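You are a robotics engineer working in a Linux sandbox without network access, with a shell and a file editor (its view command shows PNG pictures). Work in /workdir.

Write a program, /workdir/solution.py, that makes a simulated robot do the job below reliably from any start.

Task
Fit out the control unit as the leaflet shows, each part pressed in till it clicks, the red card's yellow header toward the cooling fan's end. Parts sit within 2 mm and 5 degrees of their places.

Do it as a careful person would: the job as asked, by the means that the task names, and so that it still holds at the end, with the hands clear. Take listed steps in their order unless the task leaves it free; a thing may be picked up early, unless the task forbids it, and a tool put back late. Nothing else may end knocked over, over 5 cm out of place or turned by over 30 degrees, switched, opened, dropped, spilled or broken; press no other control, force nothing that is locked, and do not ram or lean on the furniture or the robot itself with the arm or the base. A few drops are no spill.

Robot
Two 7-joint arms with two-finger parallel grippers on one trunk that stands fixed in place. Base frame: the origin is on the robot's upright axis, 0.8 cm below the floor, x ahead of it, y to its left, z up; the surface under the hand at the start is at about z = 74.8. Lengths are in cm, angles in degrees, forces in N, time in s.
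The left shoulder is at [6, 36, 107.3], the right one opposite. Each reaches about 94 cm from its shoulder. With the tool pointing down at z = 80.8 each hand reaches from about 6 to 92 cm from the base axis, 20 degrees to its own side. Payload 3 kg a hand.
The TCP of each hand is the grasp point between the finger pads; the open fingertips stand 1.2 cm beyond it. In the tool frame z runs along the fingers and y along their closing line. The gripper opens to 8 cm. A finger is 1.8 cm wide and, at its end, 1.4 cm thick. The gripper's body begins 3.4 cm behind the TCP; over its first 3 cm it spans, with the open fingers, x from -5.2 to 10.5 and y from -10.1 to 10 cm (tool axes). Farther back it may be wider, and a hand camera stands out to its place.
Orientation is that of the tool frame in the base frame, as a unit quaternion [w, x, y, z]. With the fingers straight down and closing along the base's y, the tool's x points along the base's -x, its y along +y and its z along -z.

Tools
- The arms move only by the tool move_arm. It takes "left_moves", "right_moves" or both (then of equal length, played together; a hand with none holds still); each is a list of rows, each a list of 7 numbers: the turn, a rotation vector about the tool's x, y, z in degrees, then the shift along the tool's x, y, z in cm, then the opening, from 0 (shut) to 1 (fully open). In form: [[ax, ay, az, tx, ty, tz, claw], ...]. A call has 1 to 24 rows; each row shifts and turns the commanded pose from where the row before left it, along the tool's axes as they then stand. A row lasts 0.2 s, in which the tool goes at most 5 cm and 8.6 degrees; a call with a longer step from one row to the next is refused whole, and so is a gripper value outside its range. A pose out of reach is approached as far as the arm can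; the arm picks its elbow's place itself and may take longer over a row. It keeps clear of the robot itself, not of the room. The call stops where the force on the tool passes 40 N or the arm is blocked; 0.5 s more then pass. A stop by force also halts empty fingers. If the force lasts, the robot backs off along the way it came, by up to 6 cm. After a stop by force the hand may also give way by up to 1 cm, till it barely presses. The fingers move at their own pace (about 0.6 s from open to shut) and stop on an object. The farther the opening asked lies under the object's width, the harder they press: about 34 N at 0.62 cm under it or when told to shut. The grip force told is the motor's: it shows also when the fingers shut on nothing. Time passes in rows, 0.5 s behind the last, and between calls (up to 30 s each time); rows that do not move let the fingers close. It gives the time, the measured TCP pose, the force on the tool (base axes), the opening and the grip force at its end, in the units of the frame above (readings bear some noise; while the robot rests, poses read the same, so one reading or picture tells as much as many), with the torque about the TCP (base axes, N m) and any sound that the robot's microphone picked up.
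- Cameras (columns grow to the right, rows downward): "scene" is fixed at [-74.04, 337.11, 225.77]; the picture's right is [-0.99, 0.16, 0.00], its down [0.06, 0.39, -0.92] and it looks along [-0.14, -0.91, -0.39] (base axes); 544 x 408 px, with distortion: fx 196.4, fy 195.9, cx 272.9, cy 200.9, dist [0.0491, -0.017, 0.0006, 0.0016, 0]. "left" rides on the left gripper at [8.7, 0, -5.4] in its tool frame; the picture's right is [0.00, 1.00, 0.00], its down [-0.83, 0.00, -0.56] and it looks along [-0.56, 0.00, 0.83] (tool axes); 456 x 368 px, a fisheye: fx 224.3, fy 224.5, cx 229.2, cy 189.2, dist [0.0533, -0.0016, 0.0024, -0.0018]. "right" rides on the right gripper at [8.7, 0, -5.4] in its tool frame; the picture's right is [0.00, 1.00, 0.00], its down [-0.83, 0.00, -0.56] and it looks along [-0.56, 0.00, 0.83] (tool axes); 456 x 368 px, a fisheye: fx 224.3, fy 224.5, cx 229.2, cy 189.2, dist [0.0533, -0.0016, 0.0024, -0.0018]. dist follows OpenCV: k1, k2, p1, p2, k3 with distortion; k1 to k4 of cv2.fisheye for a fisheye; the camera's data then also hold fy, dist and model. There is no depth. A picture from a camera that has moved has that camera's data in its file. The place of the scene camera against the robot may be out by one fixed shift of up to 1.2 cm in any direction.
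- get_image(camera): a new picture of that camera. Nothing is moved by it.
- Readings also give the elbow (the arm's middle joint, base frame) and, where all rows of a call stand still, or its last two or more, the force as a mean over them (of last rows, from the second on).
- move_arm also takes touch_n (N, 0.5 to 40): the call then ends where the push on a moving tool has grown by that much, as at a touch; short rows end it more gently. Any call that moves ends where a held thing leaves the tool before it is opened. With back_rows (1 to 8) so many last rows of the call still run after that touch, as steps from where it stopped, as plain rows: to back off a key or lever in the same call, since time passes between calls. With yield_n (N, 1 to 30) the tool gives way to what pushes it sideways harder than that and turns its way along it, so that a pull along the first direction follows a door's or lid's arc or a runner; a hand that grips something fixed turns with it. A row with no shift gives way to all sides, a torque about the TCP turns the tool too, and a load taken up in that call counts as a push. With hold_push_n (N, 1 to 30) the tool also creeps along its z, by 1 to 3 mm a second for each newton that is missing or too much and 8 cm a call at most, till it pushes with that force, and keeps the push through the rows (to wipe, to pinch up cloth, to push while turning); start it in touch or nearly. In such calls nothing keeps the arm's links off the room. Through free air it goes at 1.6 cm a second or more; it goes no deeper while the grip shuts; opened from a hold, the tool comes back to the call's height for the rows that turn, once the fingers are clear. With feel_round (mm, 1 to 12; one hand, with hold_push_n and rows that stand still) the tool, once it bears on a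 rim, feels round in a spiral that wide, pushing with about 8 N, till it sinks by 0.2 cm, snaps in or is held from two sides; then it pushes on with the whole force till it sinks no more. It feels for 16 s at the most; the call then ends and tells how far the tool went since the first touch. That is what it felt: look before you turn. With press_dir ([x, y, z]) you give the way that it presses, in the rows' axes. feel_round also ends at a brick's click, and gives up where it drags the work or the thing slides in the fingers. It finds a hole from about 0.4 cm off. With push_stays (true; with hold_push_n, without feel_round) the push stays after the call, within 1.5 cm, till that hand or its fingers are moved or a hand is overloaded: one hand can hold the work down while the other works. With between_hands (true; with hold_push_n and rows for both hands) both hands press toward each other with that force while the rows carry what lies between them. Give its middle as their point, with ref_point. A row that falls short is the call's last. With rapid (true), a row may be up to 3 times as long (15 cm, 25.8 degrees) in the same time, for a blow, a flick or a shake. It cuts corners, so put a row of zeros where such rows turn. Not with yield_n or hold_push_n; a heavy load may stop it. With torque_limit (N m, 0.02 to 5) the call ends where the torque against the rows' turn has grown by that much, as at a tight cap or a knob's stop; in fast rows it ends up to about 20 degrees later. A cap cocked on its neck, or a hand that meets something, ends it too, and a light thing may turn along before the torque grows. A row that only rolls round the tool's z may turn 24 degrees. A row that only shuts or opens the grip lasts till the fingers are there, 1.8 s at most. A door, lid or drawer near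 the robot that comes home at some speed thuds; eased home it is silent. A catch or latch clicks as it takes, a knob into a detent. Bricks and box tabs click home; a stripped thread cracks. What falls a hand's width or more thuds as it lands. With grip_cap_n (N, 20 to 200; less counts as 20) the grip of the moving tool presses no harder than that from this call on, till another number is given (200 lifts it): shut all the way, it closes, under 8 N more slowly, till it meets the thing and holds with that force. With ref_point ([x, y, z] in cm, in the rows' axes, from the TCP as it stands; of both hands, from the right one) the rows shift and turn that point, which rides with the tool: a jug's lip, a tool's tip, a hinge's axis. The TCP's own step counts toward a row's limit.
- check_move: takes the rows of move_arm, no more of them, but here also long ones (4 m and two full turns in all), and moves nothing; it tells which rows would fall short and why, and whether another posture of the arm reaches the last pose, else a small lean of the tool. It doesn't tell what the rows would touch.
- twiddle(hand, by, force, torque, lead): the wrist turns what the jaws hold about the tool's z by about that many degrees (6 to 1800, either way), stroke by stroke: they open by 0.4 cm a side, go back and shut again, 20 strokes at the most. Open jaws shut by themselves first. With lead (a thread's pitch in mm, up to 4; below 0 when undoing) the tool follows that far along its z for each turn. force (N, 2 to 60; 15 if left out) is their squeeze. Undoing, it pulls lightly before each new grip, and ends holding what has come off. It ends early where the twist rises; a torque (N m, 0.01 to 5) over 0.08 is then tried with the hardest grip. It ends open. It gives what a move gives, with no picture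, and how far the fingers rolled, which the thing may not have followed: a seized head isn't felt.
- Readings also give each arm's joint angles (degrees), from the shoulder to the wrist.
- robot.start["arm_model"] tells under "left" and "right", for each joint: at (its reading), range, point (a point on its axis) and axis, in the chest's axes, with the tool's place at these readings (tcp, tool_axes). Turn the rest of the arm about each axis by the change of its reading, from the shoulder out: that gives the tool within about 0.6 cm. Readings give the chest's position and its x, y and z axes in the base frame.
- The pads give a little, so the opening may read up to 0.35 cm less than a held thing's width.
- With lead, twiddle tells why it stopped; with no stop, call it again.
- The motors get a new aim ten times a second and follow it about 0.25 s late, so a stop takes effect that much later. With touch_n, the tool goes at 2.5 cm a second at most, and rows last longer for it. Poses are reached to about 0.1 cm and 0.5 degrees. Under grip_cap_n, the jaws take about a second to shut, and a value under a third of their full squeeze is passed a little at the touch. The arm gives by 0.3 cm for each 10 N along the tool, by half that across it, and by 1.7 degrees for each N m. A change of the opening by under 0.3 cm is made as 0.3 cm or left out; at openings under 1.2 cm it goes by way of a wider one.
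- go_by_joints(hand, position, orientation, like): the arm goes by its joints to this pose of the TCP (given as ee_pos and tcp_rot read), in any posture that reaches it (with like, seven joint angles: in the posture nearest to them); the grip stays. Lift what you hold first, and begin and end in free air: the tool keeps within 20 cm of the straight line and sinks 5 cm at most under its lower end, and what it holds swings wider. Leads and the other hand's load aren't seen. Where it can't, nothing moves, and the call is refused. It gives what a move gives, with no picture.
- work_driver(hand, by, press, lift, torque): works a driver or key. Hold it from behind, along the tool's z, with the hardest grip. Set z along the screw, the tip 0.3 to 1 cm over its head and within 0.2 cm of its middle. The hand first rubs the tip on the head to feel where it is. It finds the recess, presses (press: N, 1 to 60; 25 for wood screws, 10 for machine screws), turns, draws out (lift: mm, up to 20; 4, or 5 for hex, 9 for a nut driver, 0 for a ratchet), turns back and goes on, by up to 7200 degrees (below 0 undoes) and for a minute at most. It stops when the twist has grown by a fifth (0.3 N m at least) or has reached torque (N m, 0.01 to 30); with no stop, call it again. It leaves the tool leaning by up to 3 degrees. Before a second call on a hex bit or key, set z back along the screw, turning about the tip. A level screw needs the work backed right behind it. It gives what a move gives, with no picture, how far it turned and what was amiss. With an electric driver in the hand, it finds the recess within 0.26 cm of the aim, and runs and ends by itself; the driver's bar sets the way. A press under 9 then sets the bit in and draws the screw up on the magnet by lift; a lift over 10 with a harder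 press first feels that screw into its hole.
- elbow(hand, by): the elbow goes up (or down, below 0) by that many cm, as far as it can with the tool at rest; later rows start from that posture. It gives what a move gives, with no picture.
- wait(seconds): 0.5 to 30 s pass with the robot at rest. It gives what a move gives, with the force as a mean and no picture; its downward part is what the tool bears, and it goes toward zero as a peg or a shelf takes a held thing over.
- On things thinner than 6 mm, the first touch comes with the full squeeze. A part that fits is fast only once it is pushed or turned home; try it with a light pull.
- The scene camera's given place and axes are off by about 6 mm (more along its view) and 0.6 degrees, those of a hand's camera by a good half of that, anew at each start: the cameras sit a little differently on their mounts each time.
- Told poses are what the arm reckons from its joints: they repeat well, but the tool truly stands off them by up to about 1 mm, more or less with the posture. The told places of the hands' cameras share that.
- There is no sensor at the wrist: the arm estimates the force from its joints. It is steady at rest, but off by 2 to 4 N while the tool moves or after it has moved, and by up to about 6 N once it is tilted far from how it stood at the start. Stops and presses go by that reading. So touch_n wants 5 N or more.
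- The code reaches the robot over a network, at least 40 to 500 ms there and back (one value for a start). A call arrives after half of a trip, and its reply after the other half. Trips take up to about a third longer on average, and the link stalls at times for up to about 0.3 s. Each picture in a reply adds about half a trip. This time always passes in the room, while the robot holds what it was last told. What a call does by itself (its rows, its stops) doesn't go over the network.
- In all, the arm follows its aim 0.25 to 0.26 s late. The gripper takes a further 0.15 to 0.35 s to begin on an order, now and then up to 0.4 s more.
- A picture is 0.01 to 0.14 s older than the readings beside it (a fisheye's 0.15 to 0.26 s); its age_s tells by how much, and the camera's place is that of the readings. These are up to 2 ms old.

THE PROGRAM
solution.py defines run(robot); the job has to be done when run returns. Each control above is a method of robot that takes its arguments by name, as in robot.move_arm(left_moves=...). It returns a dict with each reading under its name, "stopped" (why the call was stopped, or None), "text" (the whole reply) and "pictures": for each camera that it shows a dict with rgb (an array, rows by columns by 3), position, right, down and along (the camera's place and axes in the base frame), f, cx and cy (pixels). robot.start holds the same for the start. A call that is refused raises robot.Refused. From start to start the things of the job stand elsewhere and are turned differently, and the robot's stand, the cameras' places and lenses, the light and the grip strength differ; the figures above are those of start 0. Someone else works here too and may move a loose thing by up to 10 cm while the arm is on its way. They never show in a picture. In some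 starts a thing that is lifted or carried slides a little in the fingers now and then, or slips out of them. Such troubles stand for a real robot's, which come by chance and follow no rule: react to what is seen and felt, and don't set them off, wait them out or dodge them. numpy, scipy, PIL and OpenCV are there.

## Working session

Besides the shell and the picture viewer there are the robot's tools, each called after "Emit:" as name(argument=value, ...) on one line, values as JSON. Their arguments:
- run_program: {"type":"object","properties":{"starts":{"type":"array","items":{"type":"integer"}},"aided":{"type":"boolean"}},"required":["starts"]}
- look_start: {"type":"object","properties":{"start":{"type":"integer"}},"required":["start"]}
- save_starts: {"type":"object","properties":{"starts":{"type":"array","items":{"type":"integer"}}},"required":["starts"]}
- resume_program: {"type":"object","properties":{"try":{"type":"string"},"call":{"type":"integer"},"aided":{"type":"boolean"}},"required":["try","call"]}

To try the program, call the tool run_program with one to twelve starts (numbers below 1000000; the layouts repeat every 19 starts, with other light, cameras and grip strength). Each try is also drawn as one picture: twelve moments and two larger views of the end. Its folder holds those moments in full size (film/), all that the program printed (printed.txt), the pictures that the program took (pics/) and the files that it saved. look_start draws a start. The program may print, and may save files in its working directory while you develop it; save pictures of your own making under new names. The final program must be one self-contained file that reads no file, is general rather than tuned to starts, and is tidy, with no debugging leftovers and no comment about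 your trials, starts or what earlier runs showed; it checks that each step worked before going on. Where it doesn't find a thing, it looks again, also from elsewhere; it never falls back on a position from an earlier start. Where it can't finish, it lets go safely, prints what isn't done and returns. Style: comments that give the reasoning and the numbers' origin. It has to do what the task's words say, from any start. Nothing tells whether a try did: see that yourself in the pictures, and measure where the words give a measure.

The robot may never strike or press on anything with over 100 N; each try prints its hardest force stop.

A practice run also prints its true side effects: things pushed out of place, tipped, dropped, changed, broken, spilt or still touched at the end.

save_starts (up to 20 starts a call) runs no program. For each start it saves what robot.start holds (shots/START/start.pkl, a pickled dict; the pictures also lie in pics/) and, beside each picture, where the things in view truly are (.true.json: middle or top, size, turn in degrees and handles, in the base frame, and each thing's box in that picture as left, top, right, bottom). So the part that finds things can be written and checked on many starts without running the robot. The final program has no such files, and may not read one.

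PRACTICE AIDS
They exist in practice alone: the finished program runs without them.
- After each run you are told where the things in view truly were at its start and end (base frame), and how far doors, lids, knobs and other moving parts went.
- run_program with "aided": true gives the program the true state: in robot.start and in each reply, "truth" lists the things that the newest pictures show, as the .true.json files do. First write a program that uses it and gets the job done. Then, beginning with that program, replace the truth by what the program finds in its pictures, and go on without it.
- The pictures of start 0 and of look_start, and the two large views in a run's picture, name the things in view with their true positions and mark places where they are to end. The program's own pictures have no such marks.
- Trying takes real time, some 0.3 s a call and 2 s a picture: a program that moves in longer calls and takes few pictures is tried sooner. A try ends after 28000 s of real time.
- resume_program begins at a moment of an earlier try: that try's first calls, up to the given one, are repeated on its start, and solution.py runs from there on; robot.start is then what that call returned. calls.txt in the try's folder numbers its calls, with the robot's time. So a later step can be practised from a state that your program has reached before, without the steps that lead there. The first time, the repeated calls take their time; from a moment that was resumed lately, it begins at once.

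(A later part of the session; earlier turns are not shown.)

Emit:
run_program(starts=[168,169,170,171,172,173])

```text
start 168: the program ran to its end; ended at 3200 s after 1394 calls; force stops 0; side effects: none; picture: runs/027_start168/film.png
truly, at the start (base frame, cm): control chassis middle [52.4, -9.9, 75.4], turned -94.0 degrees; plug-in relay middle [39.3, -17.0, 74.4], turned 11.0 degrees; plug-in relay middle [46.2, 24.6, 74.4], turned 142.0 degrees; plug-in relay middle [60.7, 13.2, 74.4], turned -135.0 degrees; cartridge fuse middle [64.6, 7.9, 74.0], turned 38.0 degrees; cartridge fuse middle [62.4, 27.2, 74.0], turned 126.0 degrees; cartridge fuse middle [47.5, 19.1, 74.0], turned 17.0 degrees; three-way terminal block middle [31.2, 8.2, 74.1], turned -126.0 degrees; five-way terminal block middle [50.0, 31.8, 74.1], turned -124.0 degrees; two-way terminal block middle [68.9, 1.4, 74.1], turned 96.0 degrees; four-way terminal block middle [53.3, 15.7, 74.1], turned -64.0 degrees; encoder module middle [54.1, -42.5, 74.1], turned 161.0 degrees; cooling fan middle [34.2, -24.3, 74.2], turned 71.0 degrees; board pillar middle [60.1, -31.8, 74.0], turned -113.0 degrees; board pillar middle [68.2, -6.8, 74.0], turned -143.0 degrees; board pillar middle [37.5, -5.6, 74.0], turned -81.0 degrees
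truly, at the end (base frame, cm): control chassis middle [52.4, -9.9, 75.4], turned -94.0 degrees; plug-in relay middle [58.5, -7.6, 77.0], turned -94.0 degrees; plug-in relay middle [58.9, -3.1, 76.9], turned 86.0 degrees; plug-in relay middle [59.1, 1.3, 76.9], turned 85.0 degrees; cartridge fuse middle [53.2, 2.2, 76.4], turned 86.0 degrees; cartridge fuse middle [53.0, -1.2, 76.4], turned 86.0 degrees; cartridge fuse middle [52.7, -4.6, 76.4], turned 86.0 degrees; five-way terminal block middle [50.0, 31.8, 74.1], turned -124.0 degrees; two-way terminal block middle [68.9, 1.4, 74.1], turned 96.0 degrees; four-way terminal block middle [53.4, 15.9, 74.1], turned -60.0 degrees; encoder module middle [58.2, -12.3, 77.1], turned -94.0 degrees; cooling fan middle [57.5, -20.0, 77.7], turned -4.0 degrees; board pillar middle [49.8, -19.4, 76.5], turned -70.0 degrees; board pillar middle [50.5, -10.7, 76.5], turned 159.0 degrees; board pillar middle [53.6, -21.2, 76.4], turned 175.0 degrees; board pillar middle [53.7, -11.0, 76.5], turned -43.0 degrees
[1394] Not fitted: board pillar, logic card, 3-way terminal block, 5-way terminal block, 2-way terminal block, 4-way terminal block
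[1394] cpu 188 time 3199.7

start 169: the program ran to its end; ended at 2464 s after 1181 calls; force stops 0; side effects: none; picture: runs/027_start169/film.png
truly, at the start (base frame, cm): control chassis middle [68.2, 7.1, 77.0], turned -86.0 degrees; plug-in relay middle [70.3, 43.2, 76.0], turned 20.0 degrees; plug-in relay middle [43.6, 17.6, 76.0], turned 7.0 degrees; plug-in relay middle [61.3, 32.3, 76.0], turned 123.0 degrees; cartridge fuse middle [78.0, 26.5, 75.5], turned 160.0 degrees; cartridge fuse middle [72.0, 31.8, 75.5], turned -135.0 degrees; cartridge fuse middle [69.3, 37.4, 75.5], turned -88.0 degrees; three-way terminal block middle [77.4, 34.2, 75.7], turned -166.0 degrees; five-way terminal block middle [50.0, -10.5, 75.7], turned 47.0 degrees; two-way terminal block middle [50.2, 11.7, 75.7], turned -88.0 degrees; four-way terminal block middle [59.7, 50.0, 75.7], turned 178.0 degrees; encoder module middle [58.7, -26.4, 75.7], turned 75.0 degrees; cooling fan middle [79.8, -18.2, 75.7], turned -64.0 degrees; board pillar middle [84.2, -1.2, 75.5], turned -28.0 degrees; board pillar middle [50.1, 2.8, 75.5], turned 122.0 degrees; board pillar middle [55.6, 3.1, 75.5], turned 106.0 degrees
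truly, at the end (base frame, cm): control chassis middle [68.2, 7.1, 77.0], turned -86.0 degrees; plug-in relay middle [74.4, 10.7, 78.7], turned -85.0 degrees; plug-in relay middle [74.1, 15.4, 78.7], turned 93.0 degrees; plug-in relay middle [73.8, 20.1, 78.7], turned -85.0 degrees; cartridge fuse middle [67.3, 20.2, 78.2], turned 94.0 degrees; cartridge fuse middle [67.5, 16.5, 78.1], turned -86.0 degrees; cartridge fuse middle [67.8, 12.9, 78.2], turned 94.0 degrees; five-way terminal block middle [60.8, 10.8, 78.0], turned -86.0 degrees; two-way terminal block middle [61.3, 3.5, 78.0], turned -86.0 degrees; four-way terminal block middle [61.8, -3.8, 78.0], turned -86.0 degrees; encoder module middle [74.8, 5.5, 78.9], turned -87.0 degrees; cooling fan middle [75.2, -2.9, 79.5], turned 94.0 degrees; board pillar middle [66.3, 5.9, 78.2], turned 157.0 degrees; board pillar middle [70.5, -3.2, 78.2], turned 3.0 degrees; board pillar middle [66.9, -3.5, 78.2], turned 167.0 degrees; logic card middle [68.4, 1.4, 79.9], turned -86.0 degrees
[1181] All parts are fitted.
[1181] cpu 219 time 2463.9

start 170: the program ran to its end; ended at 2032 s after 871 calls; force stops 0; side effects: none; picture: runs/027_start170/film.png
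truly, at the start (base frame, cm): control chassis middle [68.6, -11.7, 76.7], turned -96.0 degrees; plug-in relay middle [84.0, -10.8, 75.6], turned -142.0 degrees; plug-in relay middle [73.1, 16.0, 75.6], turned -141.0 degrees; plug-in relay middle [56.6, 17.3, 75.6], turned -33.0 degrees; cartridge fuse middle [80.3, 7.5, 75.1], turned -126.0 degrees; cartridge fuse middle [62.4, 20.6, 75.1], turned -2.0 degrees; cartridge fuse middle [65.9, 31.3, 75.1], turned -38.0 degrees; three-way terminal block middle [54.4, -11.5, 75.3], turned -25.0 degrees; five-way terminal block middle [52.6, -4.9, 75.3], turned -38.0 degrees; two-way terminal block middle [87.8, 16.0, 75.3], turned 131.0 degrees; four-way terminal block middle [53.8, 3.4, 75.3], turned 118.0 degrees; encoder module middle [77.5, -52.9, 75.3], turned -105.0 degrees; cooling fan middle [49.5, -22.2, 75.3], turned -70.0 degrees; board pillar middle [59.5, 10.7, 75.1], turned -166.0 degrees; board pillar middle [72.0, 8.2, 75.1], turned 129.0 degrees; board pillar middle [69.6, -35.2, 75.1], turned 129.0 degrees
truly, at the end (base frame, cm): control chassis middle [68.6, -11.7, 76.7], turned -96.0 degrees; plug-in relay middle [75.5, -9.3, 78.3], turned 84.0 degrees; plug-in relay middle [76.0, -4.5, 78.3], turned 84.0 degrees; plug-in relay middle [76.6, 0.3, 78.3], turned 84.0 degrees; cartridge fuse middle [70.1, 1.5, 77.8], turned 83.0 degrees; cartridge fuse middle [69.6, -2.2, 77.8], turned 83.0 degrees; cartridge fuse middle [69.2, -5.9, 77.8], turned 83.0 degrees; three-way terminal block middle [62.7, 0.7, 77.7], turned -97.0 degrees; five-way terminal block middle [61.9, -6.7, 77.7], turned 84.0 degrees; two-way terminal block middle [61.0, -14.1, 77.7], turned -96.0 degrees; four-way terminal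 block middle [60.2, -21.5, 77.7], turned -97.0 degrees; encoder module middle [74.9, -14.5, 78.5], turned -96.0 degrees; cooling fan middle [73.7, -23.0, 79.2], turned 174.0 degrees; board pillar middle [66.5, -12.5, 77.8], turned 146.0 degrees; board pillar middle [65.4, -22.0, 77.8], turned 166.0 degrees; board pillar middle [69.0, -22.4, 77.8], turned -6.0 degrees
[871] All parts are fitted.
[871] cpu 130 time 2031.4

start 171: the program ran to its end; ended at 2084 s after 860 calls; force stops 2, the hardest at 40 N; side effects: none; picture: runs/027_start171/film.png
truly, at the start (base frame, cm): control chassis middle [64.1, 9.9, 77.0], turned 80.0 degrees; plug-in relay middle [62.1, 43.5, 75.9], turned 145.0 degrees; plug-in relay middle [43.0, 30.1, 75.9], turned -9.0 degrees; plug-in relay middle [78.6, 33.2, 75.9], turned 25.0 degrees; cartridge fuse middle [58.2, 33.9, 75.4], turned -115.0 degrees; cartridge fuse middle [62.2, 56.1, 75.4], turned 70.0 degrees; cartridge fuse middle [45.7, 20.0, 75.4], turned 153.0 degrees; three-way terminal block middle [67.8, 33.2, 75.6], turned 45.0 degrees; five-way terminal block middle [46.3, 42.1, 75.6], turned -135.0 degrees; two-way terminal block middle [69.1, 39.7, 75.6], turned -149.0 degrees; four-way terminal block middle [73.9, 46.5, 75.6], turned -107.0 degrees; encoder module middle [69.1, -32.8, 75.6], turned 10.0 degrees; cooling fan middle [46.3, -20.8, 75.6], turned 120.0 degrees; board pillar middle [48.2, 48.2, 75.4], turned 45.0 degrees; board pillar middle [65.2, -16.9, 75.4], turned -135.0 degrees; board pillar middle [73.8, -12.8, 75.4], turned -83.0 degrees
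truly, at the end (base frame, cm): control chassis middle [64.1, 9.9, 77.0], turned 80.0 degrees; plug-in relay middle [57.0, 7.8, 78.7], turned 80.0 degrees; plug-in relay middle [56.1, 3.1, 78.7], turned -100.0 degrees; plug-in relay middle [55.4, -1.6, 78.7], turned 81.0 degrees; cartridge fuse middle [61.8, -3.3, 78.1], turned -100.0 degrees; cartridge fuse middle [62.4, 0.4, 78.1], turned 81.0 degrees; cartridge fuse middle [63.1, 4.1, 78.1], turned -100.0 degrees; three-way terminal block middle [69.3, -2.9, 78.0], turned 80.0 degrees; five-way terminal block middle [70.5, 4.5, 78.0], turned -100.0 degrees; two-way terminal block middle [71.8, 11.9, 78.0], turned -100.0 degrees; four-way terminal block middle [73.1, 19.3, 78.0], turned 81.0 degrees; encoder module middle [57.9, 13.3, 78.9], turned -99.0 degrees; cooling fan middle [59.5, 21.6, 79.5], turned -100.0 degrees; board pillar middle [62.7, 11.2, 78.2], turned -18.0 degrees; board pillar middle [66.3, 10.6, 78.2], turned 170.0 degrees; board pillar middle [67.9, 20.2, 78.2], turned -41.0 degrees
[860] All parts are fitted.
[860] cpu 109 time 2083.8

start 172: the program ran to its end; ended at 1650 s after 797 calls; force stops 0; side effects: none; picture: runs/027_start172/film.png
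truly, at the start (base frame, cm): control chassis middle [74.8, -6.0, 75.6], turned -97.0 degrees; plug-in relay middle [80.0, 26.6, 74.5], turned 36.0 degrees; plug-in relay middle [49.4, -2.1, 74.5], turned 76.0 degrees; plug-in relay middle [85.7, 14.1, 74.5], turned -137.0 degrees; cartridge fuse middle [64.9, 23.3, 74.0], turned 0.0 degrees; cartridge fuse middle [62.1, 15.3, 74.0], turned 153.0 degrees; cartridge fuse middle [60.6, 8.5, 74.0], turned -93.0 degrees; three-way terminal block middle [56.2, -2.7, 74.1], turned 148.0 degrees; five-way terminal block middle [55.9, -21.6, 74.1], turned 24.0 degrees; two-way terminal block middle [54.9, 2.3, 74.1], turned 54.0 degrees; four-way terminal block middle [57.9, -11.8, 74.1], turned 108.0 degrees; encoder module middle [43.3, -37.9, 74.1], turned -105.0 degrees; cooling fan middle [86.9, -30.1, 74.2], turned -53.0 degrees; board pillar middle [68.4, -27.6, 74.0], turned 58.0 degrees; board pillar middle [63.5, -49.0, 74.0], turned 32.0 degrees; board pillar middle [47.4, 3.8, 74.0], turned 55.0 degrees
truly, at the end (base frame, cm): control chassis middle [74.8, -6.0, 75.6], turned -97.0 degrees; plug-in relay middle [83.0, 6.1, 77.3], turned -97.0 degrees; plug-in relay middle [82.3, 1.2, 77.3], turned -96.0 degrees; plug-in relay middle [81.8, -3.6, 77.3], turned 83.0 degrees; cartridge fuse middle [76.3, 7.4, 76.7], turned -96.0 degrees; cartridge fuse middle [75.9, 3.6, 76.7], turned -96.0 degrees; cartridge fuse middle [75.5, -0.1, 76.7], turned -97.0 degrees; three-way terminal block middle [68.9, 6.6, 76.6], turned -97.0 degrees; five-way terminal block middle [68.0, -0.9, 76.6], turned 83.0 degrees; two-way terminal block middle [67.1, -8.4, 76.6], turned -97.0 degrees; four-way terminal block middle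 [66.3, -15.9, 76.6], turned 83.0 degrees; encoder module middle [81.2, -9.0, 77.4], turned -96.0 degrees; cooling fan middle [80.0, -17.5, 78.1], turned 174.0 degrees; board pillar middle [71.5, -16.5, 76.8], turned -38.0 degrees; board pillar middle [76.3, -7.3, 76.8], turned -38.0 degrees; board pillar middle [75.2, -17.0, 76.8], turned 174.0 degrees
[797] All parts are fitted.
[797] cpu 146 time 1650.4

start 173: the program ran to its end; ended at 3973 s after 1819 calls; force stops 0; side effects: none; picture: runs/027_start173/film.png
truly, at the start (base frame, cm): control chassis middle [51.4, 10.9, 75.9], turned 85.0 degrees; plug-in relay middle [62.0, 39.1, 74.9], turned -40.0 degrees; plug-in relay middle [45.1, 46.3, 74.9], turned 150.0 degrees; plug-in relay middle [49.7, 37.9, 74.9], turned -78.0 degrees; cartridge fuse middle [68.0, 21.8, 74.5], turned -86.0 degrees; cartridge fuse middle [61.4, 55.9, 74.5], turned 65.0 degrees; cartridge fuse middle [53.7, 32.0, 74.5], turned 119.0 degrees; three-way terminal block middle [50.8, 58.3, 74.6], turned 76.0 degrees; five-way terminal block middle [35.4, 1.5, 74.6], turned 173.0 degrees; two-way terminal block middle [64.7, 25.5, 74.6], turned 104.0 degrees; four-way terminal block middle [41.0, 39.6, 74.6], turned -18.0 degrees; encoder module middle [52.8, -27.3, 74.6], turned 157.0 degrees; cooling fan middle [37.2, -12.7, 74.7], turned -120.0 degrees; board pillar middle [59.8, 31.3, 74.5], turned -97.0 degrees; board pillar middle [34.5, 22.8, 74.5], turned -155.0 degrees; board pillar middle [36.1, 7.7, 74.5], turned 91.0 degrees
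truly, at the end (base frame, cm): control chassis middle [48.5, 10.0, 75.9], turned 93.0 degrees; plug-in relay middle [43.2, -2.0, 77.5], turned 93.0 degrees; plug-in relay middle [43.0, 2.4, 77.4], turned -86.0 degrees; plug-in relay middle [42.7, 6.7, 77.4], turned 93.0 degrees; cartridge fuse middle [49.2, -2.0, 76.9], turned 93.0 degrees; cartridge fuse middle [49.0, 1.4, 76.9], turned 94.0 degrees; cartridge fuse middle [48.8, 4.7, 76.9], turned 93.0 degrees; five-way terminal block middle [35.5, 1.6, 74.6], turned 173.0 degrees; two-way terminal block middle [64.8, 25.5, 74.6], turned 104.0 degrees; four-way terminal block middle [41.0, 39.6, 74.6], turned -18.0 degrees; encoder module middle [42.4, 11.5, 77.8], turned 94.0 degrees; cooling fan middle [42.2, 19.2, 78.2], turned -177.0 degrees; board pillar middle [46.5, 19.5, 77.0], turned 145.0 degrees; board pillar middle [47.0, 10.8, 77.0], turned -9.0 degrees; logic card middle [48.0, -15.0, 74.7], turned -180.0 degrees; ear plug tub middle [41.8, -89.1, 76.5], turned -87.0 degrees
[1819] Not fitted: board pillar, logic card, 3-way terminal block, 5-way terminal block, 2-way terminal block, 4-way terminal block
[1819] cpu 344 time 3972.9
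```

```bash
cd /workdir && ls && pgrep -af sim.py; cat sim/b.out | tail -40; wc -l src/*
```

```text
dev
pics
runs
shots
sim
solution.py
src
src_ctx4
src_ctx5
src_ctx6
src_ctx7
start0
view
1519 ok 833 141s slip moved moved | {'the hand touched something on its way down to the logic card': 1, 'the board is no longer where it was': 1}
1520 ok 842 183s slip slip slip moved slip | 
510 ok 686 136s moved | {'the board is no longer where it was': 1}
511 ok 843 129s moved slip slip | {'the board is no longer where it was': 1, 'the hand touched something on its way down to the board pillar': 3}
512 ok 917 179s slip slip moved slip slip moved | 
513 ok 683 114s moved | 
514 ok 765 153s moved | {'the board is no longer where it was': 1}
515 ok 786 132s moved | {'the board is no longer where it was': 1}
1521 ok 1065 250s slip moved moved slip slip slip | {'no hand can get at the board pillar': 2}
1522 ok 896 223s slip slip slip | 
1523 ok 706 121s slip | 
1524 ok 799 128s slip slip | 
1525 ok 1030 243s slip moved slip | {'the hand touched something on its way down to the blue fuse': 1}
1526 ok 818 130s slip slip slip moved moved | 
1527 ok 674 114s | 
1528 ok 763 143s moved slip slip | {'the hand touched something on its way down to the orange relay': 2}
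1529 ok 620 111s moved moved | 
1530 ok 908 172s slip slip slip | 
   163 src/10_geometry.py
   128 src/20_kit.py
   230 src/30_arm.py
   118 src/40_view.py
   149 src/45_edges.py
   111 src/50_bench.py
   146 src/55_things.py
    61 src/57_marks.py
   111 src/60_scene.py
   124 src/70_travel.py
   147 src/75_look.py
    90 src/77_fallen.py
   306 src/80_plan.py
   175 src/85_handle.py
   181 src/90_job.py
  2240 total
```

```bash
cd /workdir && cat src/85_handle* src/90_job*
```

```text
# ------------------------------------------------------------- handling parts

TOUCH = 8    # N; the force reading is off by up to 4 N in motion
PRESS = 30   # N; push fits take up to 25 N


def close_on(arm, kind, scale, grasp):
    """Shut the fingers; tells whether they hold something as wide as the part. The pads give by up to 0.35 cm."""
    opening = arm.opening
    arm.grip(0)
    if span_of(kind, scale, squared(kind, grasp.pose[:3, 1]))[1] - 0.38 < arm.opening < grasp.width + 0.22:
        return True
    print("   close_on", round(arm.opening, 2), round(grasp.width, 2))  # DEV
    arm.grip(opening)
    return False


def release(arm, play=PLAY):
    arm.grip(arm.opening + 2 * play)
    thing, arm.load = arm.load, None
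    return thing


def take_load(scene, arm, thing, pose):
    """Note that the arm now holds the thing that was in this pose; the pads have centred it and turned it square."""
    pose = turned_square(thing.kind, inverse(arm.pose) @ pose, Y)
    pose[1, 3] = -span_of(thing.kind, scene.scale, pose[1, :3])[0]
    arm.load = replace(thing, pose=pose)


def fit_load(scene, view):
    """See how the held part sits in the fingers; tells whether it has slid. It can only move in the pads' plane."""
    load, bare = view.arm.load, copy(view)
    bare.held = Boxes()

    def fit(start, doubt, reaches):
        leeway = leeway_along(start[:3, :3], (doubt, 0.03, doubt), (0.3, 2, 0.3))
        pose, agreed = fit_pose([bare], load.kind.outlined, scene.scale, view.tool @ start, leeway, reaches)
        return inverse(view.tool) @ pose, agreed

    expected = load.pose
    pose, agreed = fit(expected, 0.1, (4, 3, 2))
    first = agreed  # DEV
    if agreed < 0.75:  # start anew from up to 1.2 cm away, across the camera's line of sight and along it
        sight = unit(expected[:3, 3] - CAMERA[:3, 3])
        fits = [fit(shift(across * np.cross(sight, Y) + along * sight) @ expected, 0.4, (4, 2))
                for across in np.arange(-1.2, 1.3, 0.3) for along in (-0.5, 0, 0.7)]
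        # Shifted right along that line it looks much the same, so such a fit proves nothing.
        fits = [(other, share) for other, share in fits if abs(unit((other - expected)[:3, 3]) @ sight) < 0.93]
        other, better = max(fits, key=lambda result: result[1], default=(pose, 0))
        if better > max(agreed + 0.2, 0.55):
            pose, agreed = other, better
    if agreed > 0.4:
        load.pose = pose
    print("   load", view.arm.side, round(first, 2), round(agreed, 2), np.round(pose[:3, 3] - expected[:3, 3], 2), np.round(difference(np.eye(4), pose @ inverse(expected))[3:], 1))  # DEV
    return distance(expected, load.pose)[0] > 0.25


def pick(body, hold, thing):
    """Take a part up, after a last look at it from right above."""
    scene, arm, grasp, name = body.scene, hold.arm, hold.grasp, thing.kind.name
    body.travel(arm, body.stand_off(grasp.hand(), hold.tool), opening=grasp.width + 2 * hold.play)
    view = arm.look()
    thing.pose, agreed = refit(scene, thing, [view] + thing.views * (thing.kind is CARD), (5, 3, 2))
    print("   pick", arm.side, round(agreed, 2), np.round(difference(hold.part, thing.pose), 2), round(hold.cost, 1))  # DEV
    if agreed < 0.35 or (distance(hold.part, thing.pose) > (0.7, 10)).any():
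        raise Trouble(f"the {name} is no longer where it was")
    goal = thing.pose @ grasp.pose
    above = body.stand_off(grasp.hand(), goal)
    arm.move(above)
    touched = not arm.move(goal, step=0.5, touch_n=TOUCH) and distance(arm.pose, goal)[0] > 0.5
    if touched:
        arm.kinematics.missed.append(goal)
    if touched or not close_on(arm, thing.kind, scene.scale, grasp):
        arm.move(above, step=2.5)
        raise Trouble(f"the hand touched something on its way down to the {name}" if touched else f"the fingers missed the {name}")
    scene.things.remove(thing)
    take_load(scene, arm, thing, thing.pose)
    body.rise(arm)
    fit_load(scene, arm.look())


def hand_over(body, route):
    """Pass the part to the other hand."""
    giver, taker, grasp = route.first.arm, route.last.arm, route.last.grasp
    kind = giver.load.kind
    body.travel(giver, route.meeting @ route.first.grasp.pose)
    goal = giver.pose @ giver.load.pose @ grasp.pose
    body.travel(taker, goal @ shift(0, 0, -RUN_UP), meeting=True, opening=grasp.width + 2 * PLAY)
    taken = (taker.move(goal @ shift(0, 0, -3), step=3) and taker.move(goal, step=0.5, touch_n=TOUCH)
             and close_on(taker, kind, body.scene.scale, grasp))
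    if taken:
        part = giver.pose @ giver.load.pose
        take_load(body.scene, taker, release(giver), part)
    leaver = giver if taken else taker
    leaver.move(leaver.aim @ shift(0, 0, -RUN_UP), step=3)
    body.park(leaver)
    if not taken:
        raise Trouble(f"the {taker.side} hand could not take the {kind.name} over")


def put_down(body, hold):
    """Set the part down on a free spot, after a look that it is still free."""
    scene, arm = body.scene, hold.arm
    body.travel(arm, body.hover(arm.boxes(), hold.tool))
    view = arm.look()
    if fit_load(scene, view):
        return
    reach = max(arm.load.kind.outlined[0].size) / 2 + 1.5
    spot = shift(*hold.part[:2, 3], scene.height)
    points = place(spot, [(*(r * bearing), 0) for bearing in BEARINGS for r in (reach / 3, 2 * reach / 3, reach)])
    if (view.sample(view.likeness("bench"), view.pixels(points))[view.sees(points, view.held.grown(1.0))] < 0.2).sum() > 6:
        scene.things.append(Thing(None, spot, Boxes([np.eye(4)], [(reach, reach, 6)]), {}))
        return
    if arm.move(raised(hold.tool, 1.0), step=0.5, touch_n=TOUCH):
        arm.move(raised(arm.aim, scene.height - arm.boxes().at(arm.aim).lowest() - 0.6), step=0.12, touch_n=5)
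    pose = arm.pose @ arm.load.pose
    scene.things.append(replace(release(arm, hold.play), pose=pose))
    body.rise(arm)


def sight_board(scene, view):
    """The board's pose as this picture shows it. What is off in this arm's posture is off alike for its tool."""
    board, agreed = fit_pose([view], LANDMARKS, scene.scale, scene.board, leeway_along(np.eye(3), (0.5, 0.5, 0.1), (0, 0, 1)),
                             (5, 3, 2), scene.fitted_boxes().at(scene.board))
    print("   board", round(agreed, 2), np.round(difference(scene.board, board), 2))  # DEV
    if agreed < 0.5:
        raise Trouble("the board is no longer where it was")
    scene.board = raised(board, scene.board[2, 3] - board[2, 3])
    return board


def press_in(arm, home, entry):
    """Lower the part to its seat and press it home; tells whether it clicked there."""
    def height():
        return arm.pose[2, 3] - home[2, 3]

    def press(**options):
        arm.stay(4, hold_push_n=PRESS, press_dir=(-arm.aim[2, :3]).tolist(), **options)
        print("   press", options, round(height(), 2), arm.link.clicks - clicks, np.round(difference(home, arm.pose)[:2], 2), arm.reading("ft_force"))  # DEV

    clicks = arm.link.clicks
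    if not arm.move(raised(home, entry + 0.7), step=0.5, touch_n=TOUCH):
        return False
    arm.move(raised(home, -0.5), step=0.15, touch_n=6)
    print("   touch", round(height(), 2), arm.link.clicks - clicks, np.round(difference(home, arm.pose), 2))  # DEV
    if arm.link.clicks == clicks and height() < 0.55 * entry:  # it has gone in and rests on the catch
        press()
    if arm.link.clicks == clicks and height() < entry + 0.4:
        press(feel_round=4)
    if arm.link.clicks == clicks and height() < 0.55 * entry:
        press()
    return arm.link.clicks > clicks


def insert(body, hold, seat):
    """Line the part up with its seat by sight and press it in, unless it has slid so that the plan is void."""
    scene, arm = body.scene, hold.arm
    on_board = inverse(scene.board) @ hold.part
    body.travel(arm, body.hover(arm.boxes(), hold.tool))
    for _ in range(2):
        view = arm.look()
        if fit_load(scene, view):
            return
        home = sight_board(scene, view) @ on_board @ inverse(arm.load.pose)
        arm.move(body.hover(arm.boxes(), home))
        if press_in(arm, home, scene.scale * seat.entry):
            release(arm, hold.play)
            scene.fitted.append(seat)
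            body.rise(arm)
            return
        body.rise(arm)
    raise Trouble(f"the {seat.kind.name} did not click in")


# -------------------------------------------------------------------- the job

class Job:
    """Takes each part to its seat, one step at a time, and starts afresh from any step that goes wrong."""

    def __init__(self, robot):
        self.scene = Scene()
        self.body = Body(robot, self.scene)
        self.surveys = self.searches = 0
        self.tried = []      # where the present part was looked at
        self.ruled_out = []  # where it seemed to be, but was not
        self.fell = None     # where it last slipped

    def holder(self):
        """The arm that has a part in its fingers, if any."""
        for arm in self.body.arms:
            arm.check_load()
        return next((arm for arm in self.body.arms if arm.load), None)

    def tries(self, thing):
        return sum(np.linalg.norm(thing.pose[:2, 3] - spot) < 2 for spot in self.tried)

    def find(self, kind):
        """A part of this kind, examined, or None. Of several, those not tried yet come first, then the likeliest."""
        def doubt(thing):
            at_edge = self.scene.inset([thing.pose[:3, 3]])[0] < 1.5  # it may be a bit of the floor
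            return thing.misfits[kind] + at_edge + self.tries(thing)

        for _ in range(4):
            candidates = [thing for thing in self.scene.things if thing.kind is kind and self.tries(thing) < 3]
            if not candidates:
                break
            likeliest = min(candidates, key=doubt)
            self.tried.append(likeliest.pose[:2, 3])
            thing = examine(self.body, likeliest)
            if thing:
                return thing
        return None

    def carry_on(self, arm, seat=None):
        """Bring the part in this hand a step nearer to its seat or, without one, to a free spot on the bench."""
        route = Planner(self.body, arm.load, seat, arm).route()
        if not route:
            raise Trouble(f"there is nowhere to put the {arm.load.kind.name}")
        print("   route", route.first.arm.side, route.last.arm.side, route.to_seat, round(route.cost, 1), self.body.link.reply["time"])  # DEV
        if route.meeting is not None:
            hand_over(self.body, route)
        elif route.to_seat:
            insert(self.body, route.last, seat)
        else:
            put_down(self.body, route.last)
            self.tried = []

    def empty_hands(self):
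        for _ in range(6):
            if not self.holder():
                return
            self.carry_on(self.holder())
        raise Trouble("no spot on the bench is free")

    def take_up(self, thing, seat=None):
        """Pick a part up for its seat or else move it to a free spot; tells whether a hand could get at it."""
        route = thing and Planner(self.body, thing, seat).route()
        if route:
            pick(self.body, route.first, thing)
            if not route.to_seat and route.meeting is None:
                self.empty_hands()
        return bool(route)

    def fetch(self, thing, seat=None):
        """Take a part up or, if it is hemmed in, move a neighbour of it away."""
        if not self.take_up(thing, seat):
            near = {t: distance(t.pose, thing.pose)[0] for t in self.scene.things if t.kind and t is not thing}
            if not any(self.take_up(examine(self.body, t)) for t in sorted(near, key=near.get) if near[t] < 8):
                raise Trouble(f"no hand can get at the {thing.kind.name}")

    def clear_round(self, seat):
        """Move the parts away that lie so near the board that no hand could take them properly once this seat is filled."""
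        scene = self.scene
        # The margin covers the error of a place that was only seen from afar.
        added = boxes_of(seat.kind.solids, scene.scale).at(scene.board @ seated_pose(seat, scene.scale)).grown(0.4)
        wanted = [s.kind for s in SEATS if s not in scene.fitted and s != seat]

        def hemmed_in(thing):
            planner = Planner(self.body, thing)
            planner.obstacles += added
            poses = [thing.pose] if thing.views else lookalike_poses(thing.kind, thing.pose)
            return not all(planner.holds(planner.grasps, [pose]) for pose in poses)

        for thing in [t for t in scene.things if t.kind in wanted and t.boxes.at(t.pose).gap(added, 12) < 12 and hemmed_in(t)]:
            thing = examine(self.body, thing)
            if thing and hemmed_in(thing):
                self.take_up(thing)

    def retrieve(self, kind):
        """Look for a part that has just fallen. Unless it lies in the open, bring it there."""
        centre = np.r_[self.fell[:2], self.scene.height + 2]
        known = [thing.pose for thing in self.scene.things if thing.kind is kind]
        views = look_round(self.body, kind, centre, 4, far=True)
        self.scene.note(views)
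        if not any(t.kind is kind and all(distance(t.pose, pose)[0] > 1.5 for pose in known) for t in self.scene.things):
            self.fetch(locate(self.body, kind, centre, views, self.ruled_out))

    def search(self, kind):
        """Look for a part that cannot be had in the usual way, each time round another likely place."""
        scene = self.scene
        places = [self.fell] if self.fell is not None else []
        places += [t.pose[:3, 3] for t in scene.things if t.kind in (kind, None) and kind in t.misfits]
        places += list(place(scene.board, [(-10, 0, 0), (10, 0, 0)]))
        centre = np.r_[places[self.searches % len(places)][:2], scene.height + 2]
        self.searches += 1
        views = look_round(self.body, kind, centre, 4, far=True)
        scene.things = [thing for thing in scene.things if thing.kind is not kind]
        self.fetch(locate(self.body, kind, centre, views, self.ruled_out))

    def take_stock(self):
        """Put down what is held and look the whole bench over, each time from other places."""
        self.empty_hands()
        self.surveys += 1
        survey(self.body, (-4, 0, 4)[self.surveys % 3])

    def advance(self, seat):
        """Take steps toward filling this seat till it is filled or something goes wrong."""
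        surveys = self.surveys
        for _ in range(12):
            if seat in self.scene.fitted:
                return
            if self.holder():
                self.carry_on(self.holder(), seat)
            elif thing := self.find(seat.kind):
                self.fetch(thing, seat)
            elif surveys == self.surveys:
                self.take_stock()
            else:
                self.search(seat.kind)

    def fill(self, seat):
        """Get a part into this seat; tells whether that was done."""
        self.tried, self.ruled_out, self.fell, self.searches = [], [], None, 0
        for arm in self.body.arms:
            arm.kinematics.missed.clear()
        recover = None if self.scene.calibrated else self.take_stock
        for attempt in range(10):
            try:
                if recover:
                    recover()
                if attempt < 4:  # after that, the part that is due matters more
                    self.clear_round(seat)
                self.advance(seat)
            except Slip as slip:
                print(f"Looking for it: {slip}.")
                self.fell, recover = slip.point, partial(self.retrieve, slip.kind)
            except Trouble as trouble:
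                print(f"Looking again: {trouble}.")
                recover = self.take_stock
            if seat in self.scene.fitted:
                return True
        return False

    def finish(self):
        """Let go safely and take the hands away."""
        for step in (self.empty_hands, *(partial(self.body.park, arm) for arm in self.body.arms)):
            try:
                step()
            except Trouble as trouble:
                print(f"At the end: {trouble}.")


def run(robot):
    job, missing = Job(robot), []
    for seat in SEATS:
        # One lost part need not hold up the rest, but the card needs all its pillars.
        hopeless = len(missing) > 1 or (seat.kind is CARD and PILLAR in missing)
        if not hopeless and job.fill(seat):
            print(f"The {seat.kind.name} is in.")
        else:
            missing.append(seat.kind)
    job.finish()
    print("Not fitted: " + ", ".join(kind.name for kind in missing) if missing else "All parts are fitted.")
```

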